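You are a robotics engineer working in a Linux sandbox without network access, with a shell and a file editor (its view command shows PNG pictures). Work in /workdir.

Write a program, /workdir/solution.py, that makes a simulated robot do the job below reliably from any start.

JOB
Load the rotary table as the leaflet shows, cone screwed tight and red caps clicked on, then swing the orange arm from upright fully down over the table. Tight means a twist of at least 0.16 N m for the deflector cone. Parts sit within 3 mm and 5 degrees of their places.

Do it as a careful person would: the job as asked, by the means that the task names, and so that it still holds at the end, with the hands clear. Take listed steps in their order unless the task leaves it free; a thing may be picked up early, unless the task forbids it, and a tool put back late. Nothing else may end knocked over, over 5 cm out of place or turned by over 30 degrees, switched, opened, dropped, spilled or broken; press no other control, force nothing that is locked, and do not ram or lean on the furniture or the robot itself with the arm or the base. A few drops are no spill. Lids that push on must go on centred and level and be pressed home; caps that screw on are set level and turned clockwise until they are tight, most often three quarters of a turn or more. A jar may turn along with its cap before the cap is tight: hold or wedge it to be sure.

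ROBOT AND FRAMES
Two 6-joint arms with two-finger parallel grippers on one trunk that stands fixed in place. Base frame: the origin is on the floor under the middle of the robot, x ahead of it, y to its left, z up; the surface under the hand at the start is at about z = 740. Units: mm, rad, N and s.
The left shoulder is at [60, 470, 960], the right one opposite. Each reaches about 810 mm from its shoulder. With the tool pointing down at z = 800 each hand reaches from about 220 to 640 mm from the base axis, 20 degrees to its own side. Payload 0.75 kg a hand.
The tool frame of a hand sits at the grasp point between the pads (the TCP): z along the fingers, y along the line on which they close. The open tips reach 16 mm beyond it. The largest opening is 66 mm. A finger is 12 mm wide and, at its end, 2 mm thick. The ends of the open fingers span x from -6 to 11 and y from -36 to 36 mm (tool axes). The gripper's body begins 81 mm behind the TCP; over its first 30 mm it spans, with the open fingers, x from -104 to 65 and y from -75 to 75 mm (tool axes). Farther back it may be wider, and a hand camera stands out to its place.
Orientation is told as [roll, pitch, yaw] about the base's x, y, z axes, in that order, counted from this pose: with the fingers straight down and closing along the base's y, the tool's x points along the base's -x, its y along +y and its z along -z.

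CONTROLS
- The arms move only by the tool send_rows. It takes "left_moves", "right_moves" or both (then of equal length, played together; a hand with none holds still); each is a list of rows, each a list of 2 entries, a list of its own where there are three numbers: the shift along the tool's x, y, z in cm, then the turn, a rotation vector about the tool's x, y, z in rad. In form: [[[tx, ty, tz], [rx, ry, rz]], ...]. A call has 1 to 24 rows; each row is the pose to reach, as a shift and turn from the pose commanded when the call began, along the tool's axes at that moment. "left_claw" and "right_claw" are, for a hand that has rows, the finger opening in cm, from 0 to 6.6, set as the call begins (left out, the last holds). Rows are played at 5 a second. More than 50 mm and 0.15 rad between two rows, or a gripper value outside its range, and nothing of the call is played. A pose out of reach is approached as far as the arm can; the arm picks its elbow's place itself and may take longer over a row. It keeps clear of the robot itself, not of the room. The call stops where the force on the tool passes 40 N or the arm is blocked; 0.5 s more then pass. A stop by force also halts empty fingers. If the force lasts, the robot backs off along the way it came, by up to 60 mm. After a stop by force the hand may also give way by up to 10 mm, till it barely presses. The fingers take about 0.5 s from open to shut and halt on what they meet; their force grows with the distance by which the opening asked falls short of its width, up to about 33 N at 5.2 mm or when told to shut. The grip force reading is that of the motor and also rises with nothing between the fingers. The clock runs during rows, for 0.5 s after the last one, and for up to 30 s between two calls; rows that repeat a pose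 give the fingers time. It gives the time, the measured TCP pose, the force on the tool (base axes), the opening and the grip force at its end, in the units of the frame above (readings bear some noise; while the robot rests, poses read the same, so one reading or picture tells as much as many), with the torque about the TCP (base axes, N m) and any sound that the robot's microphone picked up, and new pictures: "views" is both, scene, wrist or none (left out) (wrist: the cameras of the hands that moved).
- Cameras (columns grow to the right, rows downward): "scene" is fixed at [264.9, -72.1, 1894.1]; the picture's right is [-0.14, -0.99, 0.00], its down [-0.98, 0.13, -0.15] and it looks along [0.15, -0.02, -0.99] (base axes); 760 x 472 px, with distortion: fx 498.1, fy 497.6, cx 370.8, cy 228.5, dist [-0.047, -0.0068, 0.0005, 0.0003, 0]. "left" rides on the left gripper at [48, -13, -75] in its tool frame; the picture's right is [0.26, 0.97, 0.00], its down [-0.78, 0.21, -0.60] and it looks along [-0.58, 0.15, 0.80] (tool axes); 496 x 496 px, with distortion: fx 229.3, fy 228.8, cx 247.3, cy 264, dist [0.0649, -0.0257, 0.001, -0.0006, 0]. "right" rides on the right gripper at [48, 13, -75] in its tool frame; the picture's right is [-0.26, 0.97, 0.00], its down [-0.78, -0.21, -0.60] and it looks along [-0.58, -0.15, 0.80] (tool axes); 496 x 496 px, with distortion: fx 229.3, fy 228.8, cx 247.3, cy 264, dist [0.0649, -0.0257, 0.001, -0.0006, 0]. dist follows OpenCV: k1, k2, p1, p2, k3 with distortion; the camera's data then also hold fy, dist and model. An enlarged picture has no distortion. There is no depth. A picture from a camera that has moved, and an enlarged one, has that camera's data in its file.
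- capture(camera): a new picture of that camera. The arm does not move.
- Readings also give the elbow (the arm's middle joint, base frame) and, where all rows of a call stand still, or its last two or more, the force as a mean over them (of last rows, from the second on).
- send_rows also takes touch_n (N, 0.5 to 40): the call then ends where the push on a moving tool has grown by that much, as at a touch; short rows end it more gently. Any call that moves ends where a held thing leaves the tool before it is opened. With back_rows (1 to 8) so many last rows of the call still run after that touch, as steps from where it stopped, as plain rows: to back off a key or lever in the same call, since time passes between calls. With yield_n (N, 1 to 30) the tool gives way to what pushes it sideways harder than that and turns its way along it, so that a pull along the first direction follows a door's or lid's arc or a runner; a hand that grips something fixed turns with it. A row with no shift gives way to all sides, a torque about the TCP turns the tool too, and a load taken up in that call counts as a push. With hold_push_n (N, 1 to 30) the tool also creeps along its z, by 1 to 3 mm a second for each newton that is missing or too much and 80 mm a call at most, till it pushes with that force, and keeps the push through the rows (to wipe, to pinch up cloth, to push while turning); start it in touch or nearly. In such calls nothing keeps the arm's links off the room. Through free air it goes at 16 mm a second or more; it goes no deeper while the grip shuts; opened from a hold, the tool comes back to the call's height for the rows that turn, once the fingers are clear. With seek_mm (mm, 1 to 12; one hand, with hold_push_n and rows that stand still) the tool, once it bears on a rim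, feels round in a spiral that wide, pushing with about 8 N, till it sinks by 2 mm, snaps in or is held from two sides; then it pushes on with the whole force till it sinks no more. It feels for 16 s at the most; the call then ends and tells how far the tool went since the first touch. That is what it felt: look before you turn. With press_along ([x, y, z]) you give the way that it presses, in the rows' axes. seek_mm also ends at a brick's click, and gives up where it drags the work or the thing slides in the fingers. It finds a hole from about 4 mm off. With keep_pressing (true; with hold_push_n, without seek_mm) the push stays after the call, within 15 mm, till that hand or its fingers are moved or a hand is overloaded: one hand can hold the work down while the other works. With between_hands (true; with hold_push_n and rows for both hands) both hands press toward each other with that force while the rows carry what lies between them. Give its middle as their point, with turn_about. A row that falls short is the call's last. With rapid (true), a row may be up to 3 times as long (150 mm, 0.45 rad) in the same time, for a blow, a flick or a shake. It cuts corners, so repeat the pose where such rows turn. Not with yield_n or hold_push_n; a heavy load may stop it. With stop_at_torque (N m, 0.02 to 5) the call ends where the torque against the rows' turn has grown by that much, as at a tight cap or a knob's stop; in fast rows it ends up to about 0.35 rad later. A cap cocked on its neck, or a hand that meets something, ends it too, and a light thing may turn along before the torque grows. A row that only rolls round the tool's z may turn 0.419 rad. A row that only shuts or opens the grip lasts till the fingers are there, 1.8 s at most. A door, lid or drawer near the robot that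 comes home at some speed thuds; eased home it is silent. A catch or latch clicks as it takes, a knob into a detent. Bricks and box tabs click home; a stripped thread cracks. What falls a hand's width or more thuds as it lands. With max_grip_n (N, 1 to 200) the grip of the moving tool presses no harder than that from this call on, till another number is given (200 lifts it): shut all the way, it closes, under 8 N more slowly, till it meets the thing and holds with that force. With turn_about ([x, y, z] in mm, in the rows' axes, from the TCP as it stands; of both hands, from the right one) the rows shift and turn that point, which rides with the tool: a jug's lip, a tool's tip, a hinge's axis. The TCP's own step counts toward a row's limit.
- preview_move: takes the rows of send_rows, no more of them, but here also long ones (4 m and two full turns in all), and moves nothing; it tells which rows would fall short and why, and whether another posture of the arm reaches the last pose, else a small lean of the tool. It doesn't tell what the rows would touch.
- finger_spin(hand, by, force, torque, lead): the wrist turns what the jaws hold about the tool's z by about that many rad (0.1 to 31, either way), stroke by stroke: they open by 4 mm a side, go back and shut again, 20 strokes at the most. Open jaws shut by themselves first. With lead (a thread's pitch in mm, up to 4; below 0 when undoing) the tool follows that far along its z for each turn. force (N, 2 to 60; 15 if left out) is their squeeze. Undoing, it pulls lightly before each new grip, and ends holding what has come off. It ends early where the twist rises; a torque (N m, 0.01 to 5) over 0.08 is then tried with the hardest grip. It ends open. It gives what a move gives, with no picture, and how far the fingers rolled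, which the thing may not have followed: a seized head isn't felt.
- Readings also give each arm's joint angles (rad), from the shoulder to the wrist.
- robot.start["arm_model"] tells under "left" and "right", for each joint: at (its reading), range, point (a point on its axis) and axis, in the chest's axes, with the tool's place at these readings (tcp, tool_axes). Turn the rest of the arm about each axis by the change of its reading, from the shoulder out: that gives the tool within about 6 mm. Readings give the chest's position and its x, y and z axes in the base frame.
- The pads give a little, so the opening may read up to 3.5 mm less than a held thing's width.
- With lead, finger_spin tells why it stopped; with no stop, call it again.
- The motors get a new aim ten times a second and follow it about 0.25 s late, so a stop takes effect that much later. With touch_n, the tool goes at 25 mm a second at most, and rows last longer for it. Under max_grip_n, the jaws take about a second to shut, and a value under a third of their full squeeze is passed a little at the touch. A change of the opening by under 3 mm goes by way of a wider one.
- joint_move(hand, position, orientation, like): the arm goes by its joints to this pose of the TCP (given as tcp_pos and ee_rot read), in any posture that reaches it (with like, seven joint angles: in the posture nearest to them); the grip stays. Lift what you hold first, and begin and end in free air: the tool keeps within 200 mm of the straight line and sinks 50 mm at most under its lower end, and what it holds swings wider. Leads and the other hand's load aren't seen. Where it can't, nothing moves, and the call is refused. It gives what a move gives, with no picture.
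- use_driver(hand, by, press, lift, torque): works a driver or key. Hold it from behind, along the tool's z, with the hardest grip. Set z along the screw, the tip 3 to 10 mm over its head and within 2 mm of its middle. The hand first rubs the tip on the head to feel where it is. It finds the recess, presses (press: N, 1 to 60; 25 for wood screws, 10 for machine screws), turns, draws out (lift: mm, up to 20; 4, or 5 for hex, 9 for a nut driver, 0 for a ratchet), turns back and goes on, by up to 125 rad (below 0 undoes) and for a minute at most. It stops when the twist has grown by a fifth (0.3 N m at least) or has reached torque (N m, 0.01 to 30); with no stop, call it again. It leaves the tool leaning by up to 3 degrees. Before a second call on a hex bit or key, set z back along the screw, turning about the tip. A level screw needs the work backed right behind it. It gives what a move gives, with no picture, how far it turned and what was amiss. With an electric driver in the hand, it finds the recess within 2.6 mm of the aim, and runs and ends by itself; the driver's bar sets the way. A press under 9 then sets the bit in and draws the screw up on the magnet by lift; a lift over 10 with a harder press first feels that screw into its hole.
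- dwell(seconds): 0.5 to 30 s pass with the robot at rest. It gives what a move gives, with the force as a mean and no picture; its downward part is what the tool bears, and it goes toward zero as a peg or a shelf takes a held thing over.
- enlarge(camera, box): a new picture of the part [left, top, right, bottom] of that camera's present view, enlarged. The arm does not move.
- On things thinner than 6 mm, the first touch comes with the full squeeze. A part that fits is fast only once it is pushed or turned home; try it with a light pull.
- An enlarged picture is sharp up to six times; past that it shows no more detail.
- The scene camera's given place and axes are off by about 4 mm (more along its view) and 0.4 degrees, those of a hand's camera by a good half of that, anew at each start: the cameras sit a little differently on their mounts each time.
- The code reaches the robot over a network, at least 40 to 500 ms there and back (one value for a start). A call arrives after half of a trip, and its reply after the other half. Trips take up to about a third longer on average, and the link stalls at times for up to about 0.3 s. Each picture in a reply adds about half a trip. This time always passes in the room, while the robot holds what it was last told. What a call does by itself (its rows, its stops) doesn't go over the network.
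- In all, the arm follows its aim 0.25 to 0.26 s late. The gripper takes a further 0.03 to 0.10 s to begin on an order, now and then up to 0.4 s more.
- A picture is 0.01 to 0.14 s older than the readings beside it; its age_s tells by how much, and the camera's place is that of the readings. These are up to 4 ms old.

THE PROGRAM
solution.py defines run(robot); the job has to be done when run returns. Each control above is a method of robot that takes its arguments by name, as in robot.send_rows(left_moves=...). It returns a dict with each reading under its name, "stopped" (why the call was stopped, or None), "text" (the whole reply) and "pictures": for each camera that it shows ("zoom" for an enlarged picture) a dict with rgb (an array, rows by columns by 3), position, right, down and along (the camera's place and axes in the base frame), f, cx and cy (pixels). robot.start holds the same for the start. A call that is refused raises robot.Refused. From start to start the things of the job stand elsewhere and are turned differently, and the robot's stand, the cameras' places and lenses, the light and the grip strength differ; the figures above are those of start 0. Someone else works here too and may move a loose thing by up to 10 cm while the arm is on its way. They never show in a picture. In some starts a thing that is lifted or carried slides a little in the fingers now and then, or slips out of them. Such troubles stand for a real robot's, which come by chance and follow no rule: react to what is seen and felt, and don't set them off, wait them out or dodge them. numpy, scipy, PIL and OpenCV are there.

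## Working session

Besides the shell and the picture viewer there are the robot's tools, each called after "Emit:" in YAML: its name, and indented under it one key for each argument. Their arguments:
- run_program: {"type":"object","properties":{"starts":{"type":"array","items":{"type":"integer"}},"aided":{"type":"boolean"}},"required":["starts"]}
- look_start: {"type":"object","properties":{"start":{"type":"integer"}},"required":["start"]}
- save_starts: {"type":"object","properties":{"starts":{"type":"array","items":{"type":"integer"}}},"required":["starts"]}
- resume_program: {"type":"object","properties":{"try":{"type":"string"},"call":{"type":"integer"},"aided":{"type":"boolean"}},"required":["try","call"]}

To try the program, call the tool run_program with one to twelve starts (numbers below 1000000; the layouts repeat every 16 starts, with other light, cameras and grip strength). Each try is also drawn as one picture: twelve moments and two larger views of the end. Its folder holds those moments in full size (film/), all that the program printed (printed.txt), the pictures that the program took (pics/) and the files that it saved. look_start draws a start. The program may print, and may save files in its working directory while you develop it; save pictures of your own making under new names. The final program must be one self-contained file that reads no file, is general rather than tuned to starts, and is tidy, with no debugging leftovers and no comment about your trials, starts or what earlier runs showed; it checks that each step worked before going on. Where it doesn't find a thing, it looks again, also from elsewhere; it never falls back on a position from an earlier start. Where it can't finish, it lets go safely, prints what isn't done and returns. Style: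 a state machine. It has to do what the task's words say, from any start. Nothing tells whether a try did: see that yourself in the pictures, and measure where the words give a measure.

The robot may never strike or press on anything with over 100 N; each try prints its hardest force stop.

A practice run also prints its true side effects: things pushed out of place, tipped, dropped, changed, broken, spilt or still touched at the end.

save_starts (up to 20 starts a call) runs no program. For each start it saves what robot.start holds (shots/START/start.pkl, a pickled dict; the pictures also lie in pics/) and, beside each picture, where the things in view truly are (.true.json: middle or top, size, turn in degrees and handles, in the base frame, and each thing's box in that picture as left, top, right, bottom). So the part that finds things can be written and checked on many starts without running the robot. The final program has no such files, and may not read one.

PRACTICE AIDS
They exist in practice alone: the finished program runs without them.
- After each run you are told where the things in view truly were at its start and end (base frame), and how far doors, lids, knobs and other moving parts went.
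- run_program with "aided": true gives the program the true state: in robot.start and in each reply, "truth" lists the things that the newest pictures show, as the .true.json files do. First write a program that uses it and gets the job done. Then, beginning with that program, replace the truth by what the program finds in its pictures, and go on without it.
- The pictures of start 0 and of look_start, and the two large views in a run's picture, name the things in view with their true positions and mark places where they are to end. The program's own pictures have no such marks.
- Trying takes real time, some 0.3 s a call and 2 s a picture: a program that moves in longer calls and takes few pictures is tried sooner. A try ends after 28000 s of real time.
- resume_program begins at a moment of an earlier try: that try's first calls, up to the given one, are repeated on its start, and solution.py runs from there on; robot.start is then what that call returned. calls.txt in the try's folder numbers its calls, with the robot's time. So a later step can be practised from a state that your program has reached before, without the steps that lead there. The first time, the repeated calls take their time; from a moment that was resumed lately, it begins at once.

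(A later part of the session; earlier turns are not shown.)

```bash
cd /workdir; ls -la . src dev runs; wc -l src/*.py
```

```text
.:
total 48
drwxr-xr-x  9 agent agent 4096 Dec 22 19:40 .
drwxr-xr-x 22 root  root  4096 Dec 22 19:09 ..
drwxr-xr-x  4 agent agent 4096 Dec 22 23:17 dev
drwxr-xr-x  2 agent agent 4096 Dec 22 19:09 pics
drwxr-xr-x 31 agent agent 4096 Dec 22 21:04 runs
drwxr-xr-x 18 agent agent 4096 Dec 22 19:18 shots
-rw-r--r--  1 agent agent  470 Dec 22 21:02 solution.py
drwxr-xr-x  2 agent agent 4096 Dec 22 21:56 src
drwxr-xr-x  3 agent agent 4096 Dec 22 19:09 start0
drwxr-xr-x  2 agent agent 4096 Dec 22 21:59 view

dev:
total 120
drwxr-xr-x 4 agent agent 4096 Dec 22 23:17 .
drwxr-xr-x 9 agent agent 4096 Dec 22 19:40 ..
drwxr-xr-x 2 agent agent 4096 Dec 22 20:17 __pycache__
-rw-r--r-- 1 agent agent  834 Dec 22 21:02 build.py
drwxr-xr-x 2 agent agent 4096 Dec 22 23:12 cache
-rw-r--r-- 1 agent agent 1814 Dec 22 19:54 cal1.py
-rw-r--r-- 1 agent agent 2488 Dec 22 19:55 cal2.py
-rw-r--r-- 1 agent agent 3290 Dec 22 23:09 det.py
-rw-r--r-- 1 agent agent 5704 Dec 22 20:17 exp.py
-rw-r--r-- 1 agent agent 1601 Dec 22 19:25 geo.py
-rw-r--r-- 1 agent agent 1004 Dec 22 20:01 lib.py
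-rw-r--r-- 1 agent agent 2223 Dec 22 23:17 plan.py
-rw-r--r-- 1 agent agent 1461 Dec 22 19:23 rec.py
-rw-r--r-- 1 agent agent 2589 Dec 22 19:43 rigfit.py
-rw-r--r-- 1 agent agent  497 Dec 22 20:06 t1.py
-rw-r--r-- 1 agent agent 1349 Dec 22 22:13 t10.py
-rw-r--r-- 1 agent agent 1137 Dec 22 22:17 t11.py
-rw-r--r-- 1 agent agent  413 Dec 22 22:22 t12.py
-rw-r--r-- 1 agent agent 1160 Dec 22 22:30 t13.py
-rw-r--r-- 1 agent agent 2009 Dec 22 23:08 t14.py
-rw-r--r-- 1 agent agent  672 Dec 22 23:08 t15.py
-rw-r--r-- 1 agent agent 2517 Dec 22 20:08 t2.py
-rw-r--r-- 1 agent agent 2856 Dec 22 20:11 t3.py
-rw-r--r-- 1 agent agent  813 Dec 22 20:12 t4.py
-rw-r--r-- 1 agent agent  751 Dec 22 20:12 t5.py
-rw-r--r-- 1 agent agent  530 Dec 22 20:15 t6.py
-rw-r--r-- 1 agent agent  541 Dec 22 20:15 t7.py
-rw-r--r-- 1 agent agent  429 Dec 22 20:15 t8.py
-rw-r--r-- 1 agent agent 1690 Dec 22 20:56 t9.py

runs:
total 124
drwxr-xr-x 31 agent agent 4096 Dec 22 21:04 .
drwxr-xr-x  9 agent agent 4096 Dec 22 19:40 ..
drwxr-xr-x  4 agent agent 4096 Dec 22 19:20 002_start14
drwxr-xr-x  4 agent agent 4096 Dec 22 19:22 003_start4
drwxr-xr-x  4 agent agent 4096 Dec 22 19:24 004_start0
drwxr-xr-x  4 agent agent 4096 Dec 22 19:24 004_start1
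drwxr-xr-x  4 agent agent 4096 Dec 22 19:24 004_start4
drwxr-xr-x  4 agent agent 4096 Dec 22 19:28 005_start4
drwxr-xr-x  4 agent agent 4096 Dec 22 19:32 006_start0
drwxr-xr-x  4 agent agent 4096 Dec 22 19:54 007_start0
drwxr-xr-x  4 agent agent 4096 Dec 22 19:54 007_start7
drwxr-xr-x  4 agent agent 4096 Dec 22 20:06 008_start0
drwxr-xr-x  4 agent agent 4096 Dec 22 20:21 009_start0
drwxr-xr-x  4 agent agent 4096 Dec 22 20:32 010_start0
drwxr-xr-x  4 agent agent 4096 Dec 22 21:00 011_start0
drwxr-xr-x  4 agent agent 4096 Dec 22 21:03 012_start0
drwxr-xr-x  4 agent agent 4096 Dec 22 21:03 012_start1
drwxr-xr-x  4 agent agent 4096 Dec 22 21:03 012_start10
drwxr-xr-x  4 agent agent 4096 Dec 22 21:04 012_start11
drwxr-xr-x  4 agent agent 4096 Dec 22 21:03 012_start2
drwxr-xr-x  4 agent agent 4096 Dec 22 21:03 012_start3
drwxr-xr-x  4 agent agent 4096 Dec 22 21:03 012_start4
drwxr-xr-x  4 agent agent 4096 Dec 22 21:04 012_start5
drwxr-xr-x  4 agent agent 4096 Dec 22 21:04 012_start6
drwxr-xr-x  4 agent agent 4096 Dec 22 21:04 012_start7
drwxr-xr-x  4 agent agent 4096 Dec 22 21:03 012_start8
drwxr-xr-x  4 agent agent 4096 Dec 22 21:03 012_start9
drwxr-xr-x  4 agent agent 4096 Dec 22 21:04 013_start12
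drwxr-xr-x  4 agent agent 4096 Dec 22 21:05 013_start13
drwxr-xr-x  4 agent agent 4096 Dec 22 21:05 013_start14
drwxr-xr-x  4 agent agent 4096 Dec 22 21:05 013_start15

src:
total 112
drwxr-xr-x 2 agent agent  4096 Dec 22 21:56 .
drwxr-xr-x 9 agent agent  4096 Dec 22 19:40 ..
-rw-r--r-- 1 agent agent   215 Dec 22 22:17 00_head.py
-rw-r--r-- 1 agent agent  4480 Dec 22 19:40 10_kinematics.py
-rw-r--r-- 1 agent agent 15645 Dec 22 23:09 20_edges.py
-rw-r--r-- 1 agent agent  5182 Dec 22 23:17 30_things.py
-rw-r--r-- 1 agent agent  5770 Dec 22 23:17 35_parts.py
-rw-r--r-- 1 agent agent  3425 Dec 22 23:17 40_room.py
-rw-r--r-- 1 agent agent  5433 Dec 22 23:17 45_world.py
-rw-r--r-- 1 agent agent 10473 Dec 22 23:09 47_finding.py
-rw-r--r-- 1 agent agent 11372 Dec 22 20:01 50_arm.py
-rw-r--r-- 1 agent agent  2547 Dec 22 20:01 55_route.py
-rw-r--r-- 1 agent agent  9685 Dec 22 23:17 60_grasps.py
-rw-r--r-- 1 agent agent  5647 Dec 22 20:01 70_setup.py
    8 src/00_head.py
  138 src/10_kinematics.py
  311 src/20_edges.py
   96 src/30_things.py
   99 src/35_parts.py
   69 src/40_room.py
  123 src/45_world.py
  185 src/47_finding.py
  245 src/50_arm.py
   52 src/55_route.py
  193 src/60_grasps.py
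  117 src/70_setup.py
 1636 total
```

```bash
cd /workdir; cat src/00_head.py src/10_kinematics.py src/20_edges.py
```

```text
from copy import copy
from itertools import product

import cv2
import numpy as np
from scipy.optimize import least_squares
from scipy.spatial import ConvexHull, cKDTree
from scipy.spatial.transform import Rotation
# ---------------------------------------------------------------- poses

DOWN = np.diag([-1.0, 1.0, -1.0])  # tool axes with the fingers straight down
UP = np.array([0.0, 0.0, 1.0])


def rot(vector):
    return Rotation.from_rotvec(np.asarray(vector, float)).as_matrix()


def rotvec(matrix):
    return Rotation.from_matrix(matrix).as_rotvec()


def pose(matrix=None, position=(0, 0, 0)):
    out = np.eye(4)
    if matrix is not None:
        out[:3, :3] = matrix
    out[:3, 3] = position
    return out


def inverse(t):
    return pose(t[:3, :3].T, -t[:3, :3].T @ t[:3, 3])


def apply(t, points):
    return np.asarray(points, float) @ t[:3, :3].T + t[:3, 3]


def shifted(t, shift):
    return pose(t[:3, :3], t[:3, 3] + shift)


def unit(v):
    v = np.asarray(v, float)
    return v / np.maximum(np.linalg.norm(v, axis=-1, keepdims=True), 1e-12)


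def turn_between(a, b):
    """The shortest turn that takes direction a to direction b."""
    a, b = unit(a), unit(b)
    axis = np.cross(a, b)
    if np.linalg.norm(axis) < 1e-9:
        return np.eye(3) if a @ b > 0 else rot(np.pi * unit(np.cross(a, [0.6, 0.7, 0.3])))
    return rot(unit(axis) * np.arctan2(np.linalg.norm(axis), a @ b))


def blend(a, b, share):
    turn = rot(share * rotvec(b[:3, :3] @ a[:3, :3].T))
    return pose(turn @ a[:3, :3], a[:3, 3] + share * (b[:3, 3] - a[:3, 3]))


def gap(a, b):
    """Distance and angle between two poses."""
    cosine = (np.trace(a[:3, :3].T @ b[:3, :3]) - 1) / 2
    return np.linalg.norm(a[:3, 3] - b[:3, 3]), np.arccos(np.clip(cosine, -1, 1))


def wrap(angle):
    return (angle + np.pi) % (2 * np.pi) - np.pi


def about_z(a):
    c, s = np.cos(a), np.sin(a)
    return np.array([[c, -s, 0], [s, c, 0], [0, 0, 1.0]])


def about_y(a):
    c, s = np.cos(a), np.sin(a)
    return np.array([[c, 0, s], [0, 1.0, 0], [-s, 0, c]])


def hand_axes(yaw, lean=0.0):
    """Tool axes for a heading; with lean > 0 the fingers point forward along it."""
    return about_z(yaw) @ about_y(-lean) @ DOWN


# ---------------------------------------------------------------- kinematics

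UPPER_ARM = np.array([59.55, 0.0, 300.0])
FOREARM = 300.0
WRIST_TO_TCP = 199.7
JOINT_LOW = np.array([-3.054, -1.815, 0.035, -3.054, -1.833, -3.054])
JOINT_HIGH = np.array([3.054, 1.222, 3.107, 3.054, 2.199, 3.054])
SHOULDER = {"left": np.array([60.0, 470.0, 960.0]), "right": np.array([60.0, -470.0, 960.0])}
JOINT_SIGN = {"left": np.array([-1, 1, 1, -1, 1, -1.0]), "right": np.ones(6)}


def chain(side, q):
    """Tool pose, and a point on and the direction of each joint's axis."""
    r1 = about_z(q[0])
    r2 = r1 @ about_y(q[1])
    r3 = r2 @ about_y(q[2])
    r4 = r3 @ about_z(q[3])
    r5 = r4 @ about_y(q[4])
    shoulder = SHOULDER[side]
    elbow = shoulder + r2 @ UPPER_ARM
    wrist = elbow + r3[:, 2] * FOREARM
    tool = pose(r5 @ about_z(q[5]), wrist + r5[:, 2] * WRIST_TO_TCP)
    points = np.array([shoulder, shoulder, elbow, wrist, wrist, wrist])
    axes = np.array([UP, r1[:, 1], r1[:, 1], r3[:, 2], r4[:, 1], r5[:, 2]])
    return tool, points, axes


def forward(side, q):
    return chain(side, q)[0]


def jacobian(side, q, point=None):
    tool, points, axes = chain(side, q)
    point = tool[:3, 3] if point is None else point
    return np.vstack([np.cross(axes, point - points).T, axes.T])


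def solve_joints(side, tool, near=None):
    """Elbow-up joint angles for a tool pose, or None where it is out of reach."""
    wrist = tool[:3, 3] - tool[:3, 2] * WRIST_TO_TCP - SHOULDER[side]
    upper, span = np.linalg.norm(UPPER_ARM), np.linalg.norm(wrist)
    cosine = (span ** 2 - upper ** 2 - FOREARM ** 2) / (2 * upper * FOREARM)
    if abs(cosine) >= 1:
        return None
    bend, crank = np.arccos(cosine), np.arctan2(UPPER_ARM[0], UPPER_ARM[2])
    q1 = np.arctan2(wrist[1], wrist[0])
    q2 = (np.arctan2(np.hypot(wrist[0], wrist[1]), wrist[2]) - crank
          - np.arctan2(FOREARM * np.sin(bend), upper + FOREARM * np.cos(bend)))
    q3 = bend + crank
    m = (about_z(q1) @ about_y(q2 + q3)).T @ tool[:3, :3]
    q = np.array([q1, q2, q3, np.arctan2(m[1, 2], m[0, 2]), np.arccos(np.clip(m[2, 2], -1, 1)),
                  np.arctan2(m[2, 1], -m[2, 0])])
    if abs(q[3] - (0.0 if near is None else near[3])) > np.pi / 2:
        q[3:] = wrap(q[3] + np.pi), -q[4], wrap(q[5] + np.pi)
    return q


def joint_room(q):
    """How far the nearest joint is from the end of its range."""
    return min((q - JOINT_LOW).min(), (JOINT_HIGH - q).min())
# ---------------------------------------------------------------- pictures and edge fitting


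class View:
    """A picture with its lens; eye is the camera's pose as the robot reports it."""

    def __init__(self, picture):
        self.rgb = np.asarray(picture["rgb"]).astype(np.float32)
        self.size = np.array(self.rgb.shape[1::-1])
        self.focal = np.array([picture["f"], picture.get("fy", picture["f"])], float)
        self.centre = np.array([picture["cx"], picture["cy"]], float)
        self.dist = np.array(picture.get("dist", np.zeros(5)), float)
        axes = np.array([picture["right"], picture["down"], picture["along"]], float).T
        self.eye = pose(rot(rotvec(axes)), picture["position"])
        self.layers = {}
        self.fingers = []  # hulls, in the camera's axes, of the fingers that are in the picture
        self.free = np.ones(self.rgb.shape[:2], np.float32)  # 0 where known things account for the picture

    def pixels(self, points):
        """Pixels of points given in the camera's axes."""
        xy = points[..., :2] / np.maximum(points[..., 2:], 1.0)
        if self.dist.any():
            k1, k2, p1, p2, k3 = self.dist
            x, y = xy[..., 0], xy[..., 1]
            r2 = np.minimum(x * x + y * y, 2.8)
            gain = 1 + r2 * (k1 + r2 * (k2 + r2 * k3))
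            xy = np.stack([x * gain + 2 * p1 * x * y + p2 * (r2 + 2 * x * x),
                           y * gain + p1 * (r2 + 2 * y * y) + 2 * p2 * x * y], -1)
        return xy * self.focal + self.centre

    def rays(self, pixels):
        """Directions, in the camera's axes, of the given pixels."""
        pixels = np.atleast_2d(np.asarray(pixels, float))
        rays = np.c_[(pixels - self.centre) / self.focal, np.ones(len(pixels))]
        for _ in range(8 if self.dist.any() else 0):
            rays[:, :2] += (pixels - self.pixels(rays)) / self.focal
        return rays

    def inside(self, pixels, margin=0):
        return ((pixels >= margin) & (pixels <= self.size - 1 - margin)).all(-1)

    def layer(self, name):
        """The picture as one of the quantities in which edges are sought."""
        if name not in self.layers:
            if name == "tone":
                image = 40 * np.log(self.rgb + 25)
            else:
                red, green, blue = np.moveaxis(self.rgb, 2, 0)
                image = {"blue": blue - red, "yellow": (red + green) / 2 - blue,
                         "red": red - (green + blue) / 2}[name]
                image = 60 * image / (self.rgb.max(2) + 25)
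            self.layers[name] = cv2.GaussianBlur(image, (0, 0), 0.6)
        return self.layers[name]

    def slants(self, shrink):
        """The direction of the edge at each pixel of the shrunk picture, as cosine and sine of twice its angle."""
        if shrink not in self.layers:
            image = cv2.resize(self.layer("tone"), None, fx=1 / shrink, fy=1 / shrink, interpolation=cv2.INTER_AREA)
            x, y = (cv2.Sobel(image, cv2.CV_32F, *order) / 8 for order in ((1, 0), (0, 1)))
            xx, yy, xy = (x * x).mean(2), (y * y).mean(2), (x * y).mean(2)
            shading = sum(g * cv2.GaussianBlur(g, (0, 0), 1.5) for g in (x, y)).mean(2)
            sharp = np.clip(3 - 3 * shading / (xx + yy + 1e-6), 0, 1)
            total = xx + yy + 0.3 + 3 * np.median(xx + yy) + 0.12 * cv2.dilate(xx + yy, np.ones((3, 3)))
            self.layers[shrink] = cv2.GaussianBlur(np.dstack([xx - yy, 2 * xy]) * (sharp / total)[..., None], (0, 0), 0.6)
        return self.layers[shrink]

    def free_slants(self, shrink):
        if ("free", shrink) not in self.layers:
            slants = self.slants(shrink)
            free = cv2.resize(self.free, slants.shape[1::-1], interpolation=cv2.INTER_AREA)
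            self.layers["free", shrink] = slants * free[..., None]
        return self.layers["free", shrink]

    def blotted(self, bodies, strokes=()):
        """A copy in which these convex bodies and strokes of world points count as accounted for."""
        view = copy(self)
        view.free = self.free.copy()
        view.layers = {name: layer for name, layer in self.layers.items() if not isinstance(name, tuple)}
        for points, solid in [(points, True) for points in bodies] + [(points, False) for points in strokes]:
            points = apply(inverse(self.eye), points)
            points = points[points[:, 2] > 0.55 * np.linalg.norm(points, axis=1)]
            if len(points) < 2:
                continue
            pixels = np.round(self.pixels(points)).astype(np.int32)
            width = int(np.clip(2.5 * self.focal[0] / points[:, 2].mean(), 2, 40))
            if solid:
                pixels = cv2.convexHull(pixels)
                cv2.fillConvexPoly(view.free, pixels, 0)
            cv2.polylines(view.free, [pixels], len(pixels) > 2, 0, width)
        return view


def sample(image, pixels):
    pixels = pixels.astype(np.float32)
    return cv2.remap(image, pixels[..., 0], pixels[..., 1], cv2.INTER_LINEAR,
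                     borderMode=cv2.BORDER_REPLICATE)


class Hull:
    """A convex body, kept as its corners and its faces' planes."""

    def __init__(self, corners, planes=None):
        self.corners = np.asarray(corners, float)
        if planes is None:
            planes = np.unique(ConvexHull(self.corners).equations.round(5), axis=0)
        self.planes = planes

    def moved(self, t):
        return Hull(apply(t, self.corners), self.planes @ inverse(t))

    def distance(self, points):
        return (points @ self.planes[:, :3].T + self.planes[:, 3]).max(-1)

    def hides(self, eye, points, margin=0.0):
        """Which of the points lie behind or in the body, seen from the eye."""
        start = self.planes[:, :3] @ eye + self.planes[:, 3] - margin
        slope = (points - eye) @ self.planes[:, :3].T
        cut = -start / np.where(np.abs(slope) < 1e-9, 1e-9, slope)
        enter = np.where(slope < 0, cut, 0).max(1)
        return enter < np.where(slope < 0, 1, cut).min(1, initial=1)


def box(x, y, z):
    return Hull([(a, b, c) for a in x for b in y for c in z])


def circle(radius, z=0.0, count=12, phase=0.0):
    angle = phase + np.arange(count) * 2 * np.pi / count
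    return np.c_[radius * np.cos(angle), radius * np.sin(angle), np.full(count, z)]


def drum(radius, low, high):
    return Hull(np.vstack([circle(radius * 1.02, low), circle(radius * 1.02, high)]))


class Edges:
    """Points on a thing's edges, each with a tangent, a layer to look in and a sense.

    Sense 1 says that the layer rises towards the side given by `across`; 0 leaves it open.
    """

    def __init__(self, points, tangents, across=None, sense=0, layer="tone", weight=1.0):
        count = len(points)
        self.points, self.tangents = np.asarray(points, float), np.asarray(tangents, float)
        self.across = np.zeros((count, 3)) if across is None else np.asarray(across, float)
        self.sense = np.broadcast_to(sense, count)
        self.layer = np.broadcast_to(layer, count)
        self.weight = np.broadcast_to(weight, count)

    def fields(self):
        return self.points, self.tangents, self.across, self.sense, self.layer, self.weight

    def only(self, keep):
        return Edges(*(field[keep] for field in self.fields()))

    def moved(self, t):
        turn = t[:3, :3].T
        return Edges(apply(t, self.points), self.tangents @ turn, self.across @ turn,
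                     self.sense, self.layer, self.weight)

    @staticmethod
    def join(items):
        return Edges(*(np.concatenate(f) for f in zip(*(item.fields() for item in items))))


def rim(radius, z, step, **look):
    points = circle(radius, z, max(12, int(2 * np.pi * radius / step)))
    outward = unit(points * [1, 1, 0])
    return Edges(points, np.cross(UP, outward), outward, **look)


def line(a, b, step, across=(0, 0, 0), **look):
    a, b = np.asarray(a, float), np.asarray(b, float)
    count = max(1, int(round(np.linalg.norm(b - a) / step)))
    points = a + (np.arange(count)[:, None] + 0.5) / count * (b - a)
    return Edges(points, np.tile(unit(b - a), (count, 1)), np.tile(across, (count, 1)), **look)


def in_picture(view, edges, placed, hulls=(), margin=3):
    """The edges that the camera sees, in its axes, with their pixels and normals."""
    edges = edges.moved(placed)
    pixels = view.pixels(edges.points)
    keep = view.inside(pixels, margin) & (edges.points[:, 2] > 10)
    for hull in hulls:
        keep &= ~hull.hides(np.zeros(3), edges.points, 0.8)
    edges, pixels = edges.only(keep), pixels[keep]
    tangents = view.pixels(edges.points + 0.1 * edges.tangents) - pixels
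    stretch = 10 * np.linalg.norm(tangents, axis=1) * edges.points[:, 2] / view.focal[0]
    edges.weight = edges.weight * np.minimum(stretch + 0.05, 1)
    normals = unit(tangents)[:, ::-1] * [1, -1]
    side = ((view.pixels(edges.points + 0.1 * edges.across) - pixels) * normals).sum(1)
    return edges, pixels, normals * np.where(side < 0, -1, 1)[:, None]


def find_edges(view, edges, pixels, normals, reach):
    """For each edge point, the offset along its normal to the picture's edge, and its contrast."""
    steps = np.arange(-reach - 1.5, reach + 1.6, 0.5)
    spots = pixels[:, None] + steps[None, :, None] * normals[:, None]
    along = (normals[:, ::-1] * [1, -1])[:, None]
    slope = np.zeros((len(pixels), len(steps) - 4))
    for name in set(edges.layer):
        rows = edges.layer == name
        profile = sum(sample(view.layer(name), spots[rows] + k * along[rows]) for k in (-1, 0, 1)) / 3
        change = (profile[:, 4:] - profile[:, :-4]) / 2
        sense = edges.sense[rows, None]
        if change.ndim == 3:
            signed = change.mean(2) * sense
            change = np.where(signed >= 0, np.sqrt((change ** 2).mean(2)), signed)
        else:
            change = np.where(sense == 0, np.abs(change), change * sense)
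        slope[rows] = change
    before, here, after = slope[:, :-2], slope[:, 1:-1], slope[:, 2:]
    where = steps[3:-3]
    peaks = np.where((here >= before) & (here > after), np.maximum(here, 0), 0)
    best = (np.sqrt(peaks) * np.exp(-0.5 * (where / (0.8 * reach)) ** 2)).argmax(1)
    pick = np.arange(len(best)), best
    bend = np.minimum(before[pick] - 2 * here[pick] + after[pick], -1e-6)
    return where[best] + np.clip(0.25 * (before[pick] - after[pick]) / bend, -0.3, 0.3), peaks[pick]


class Fit:
    """A thing's pose in the camera's axes, and how well the picture bears it out."""

    def __init__(self, placed, share=0.0, count=0, spread=None):
        self.placed, self.share, self.count = placed, share, count
        self.spread = np.eye(6) * 1e6 if spread is None else spread


def fit_edges(view, outline, placed, sigma, reaches, hulls=(), prior=None):
    """Moves a pose until the edges outline(eye) lie on those of the picture.

    sigma tells how far the pose may be from the prior: three shifts and three turns, in its axes.
    """
    prior = placed if prior is None else prior
    stiffness = np.diag(1 / np.asarray(sigma, float) ** 2)
    for reach in reaches:
        edges, pixels, normals = in_picture(view, outline(inverse(placed)[:3, 3]), placed, hulls)
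        if len(pixels) < 12:
            return Fit(placed)
        offset, contrast = find_edges(view, edges, pixels, normals, reach)
        trust = edges.weight * contrast ** 2 / (contrast ** 2 + 1.0)
        axes, arms = prior[:3, :3].T, edges.points - placed[:3, 3]
        motions = [np.broadcast_to(a, arms.shape) for a in axes] + [np.cross(a, arms) for a in axes]
        slopes = np.stack([((view.pixels(edges.points + 1e-3 * m) - pixels) * normals).sum(1)
                           for m in motions], 1) * 1e3
        away = np.r_[axes @ (placed[:3, 3] - prior[:3, 3]), axes @ rotvec(placed[:3, :3] @ axes)]
        step, noise = np.zeros(6), max(0.5, 0.25 * reach)
        for scale in (2.5, 1.5, 1.0, 1.0):
            weight = trust / (1 + ((offset - slopes @ step) / (scale * noise)) ** 2) ** 2 / noise ** 2
            weight = weight * min(0.5, 60 / len(weight))
            normal = slopes.T @ (slopes * weight[:, None]) + stiffness
            step = np.linalg.solve(normal, slopes.T @ (weight * offset) - stiffness @ away)
        placed = pose(rot(step[3:] @ axes) @ placed[:3, :3], placed[:3, 3] + step[:3] @ axes)
    agree = trust * np.exp(-0.5 * ((offset - slopes @ step) / 0.7) ** 2)
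    return Fit(placed, agree.sum() / edges.weight.sum(), agree.sum(), np.linalg.inv(normal))


def doubled(normals):
    return np.c_[normals[:, 0] ** 2 - normals[:, 1] ** 2, 2 * normals[:, 0] * normals[:, 1]]


def slide(view, outline, start, span, grain, hulls=(), count=1):
    """Slides a thing, level, up to span from a world pose; its best places as (score, pose).

    grain is the size in mm of the finest detail that is heeded.
    """
    placed = inverse(view.eye) @ start
    edges, pixels, normals = in_picture(view, outline(inverse(placed)[:3, 3]), placed, hulls, -150)
    if len(pixels) < 12:
        return []
    anchor = edges.points.mean(0)
    shrink = max(1, int(round(grain * view.focal[0] / anchor[2])))
    slants = view.free_slants(shrink)
    level = np.array([view.pixels(anchor + axis) for axis in view.eye[:2, :3]]) - view.pixels(anchor)
    reach = np.minimum(np.ceil(span * np.abs(level).sum(0) / shrink), 400).astype(int) + 1
    cells = np.round((pixels + 0.5) / shrink - 0.5).astype(int)
    low, size = cells.min(0), np.ptp(cells, axis=0) + 1
    kernel = np.zeros((size[1], size[0], 2), np.float32)
    np.add.at(kernel, tuple((cells - low).T[::-1]), doubled(normals) * (edges.weight / edges.weight.sum())[:, None])
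    window = cv2.warpAffine(slants, np.c_[np.eye(2), reach - low], (size + 2 * reach).tolist(), flags=cv2.INTER_NEAREST)
    score = cv2.matchTemplate(window, kernel, cv2.TM_CCORR)
    rows, columns = np.nonzero((score >= cv2.dilate(score, np.ones((5, 5)))) & (score > 0.05))
    shifts = (np.c_[columns, rows] - reach) * shrink @ np.linalg.inv(level)
    values = score[rows, columns] * (np.abs(shifts).max(1, initial=0) <= span)
    return [(values[k], shifted(start, np.r_[shifts[k], 0])) for k in np.argsort(-values)[:count] if values[k] > 0]


def support(view, outline, placed, grain, hulls=()):
    """How well the picture's edges run along those of a thing at a world pose, from 0 to 1.

    Edges of all directions and on all sides have to agree. None where too little of the thing is in sight.
    """
    placed = inverse(view.eye) @ placed
    whole = outline(inverse(placed)[:3, 3])
    edges, pixels, normals = in_picture(view, whole, placed, hulls)
    if len(pixels) < 12:
        return None
    weights = edges.weight * sample(view.free, pixels[None])[0]
    share = len(pixels) / len(whole.points) * weights.sum() / edges.weight.sum()
    if share < 0.25:
        return None
    shrink = max(1, int(round(grain * view.focal[0] / edges.points[:, 2].mean())))
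    slants = sample(view.slants(shrink), ((pixels + 0.5) / shrink - 0.5)[None])[0]
    directions = doubled(normals)
    _, cell = np.unique(np.round(pixels / (2 * shrink)) @ [1, 4096], return_inverse=True)
    weights = weights / np.maximum(np.bincount(cell, weights)[cell], 1.5)
    weights = weights / np.sqrt(np.maximum(directions @ directions.T, 0) ** 2 @ weights + 1e-6)
    agreement, compass = (slants * directions).sum(1) * weights, circle(1, 0, 8)[:, :2].T
    groups = (np.ones((len(pixels), 1)), np.maximum(directions @ compass, 0),
              1.0 * ((pixels - np.average(pixels, 0, weights)) @ compass > 0))
    return np.mean([(agreement @ group / (weights @ group + 1e-6)).min() for group in groups]) * share ** 0.3
```

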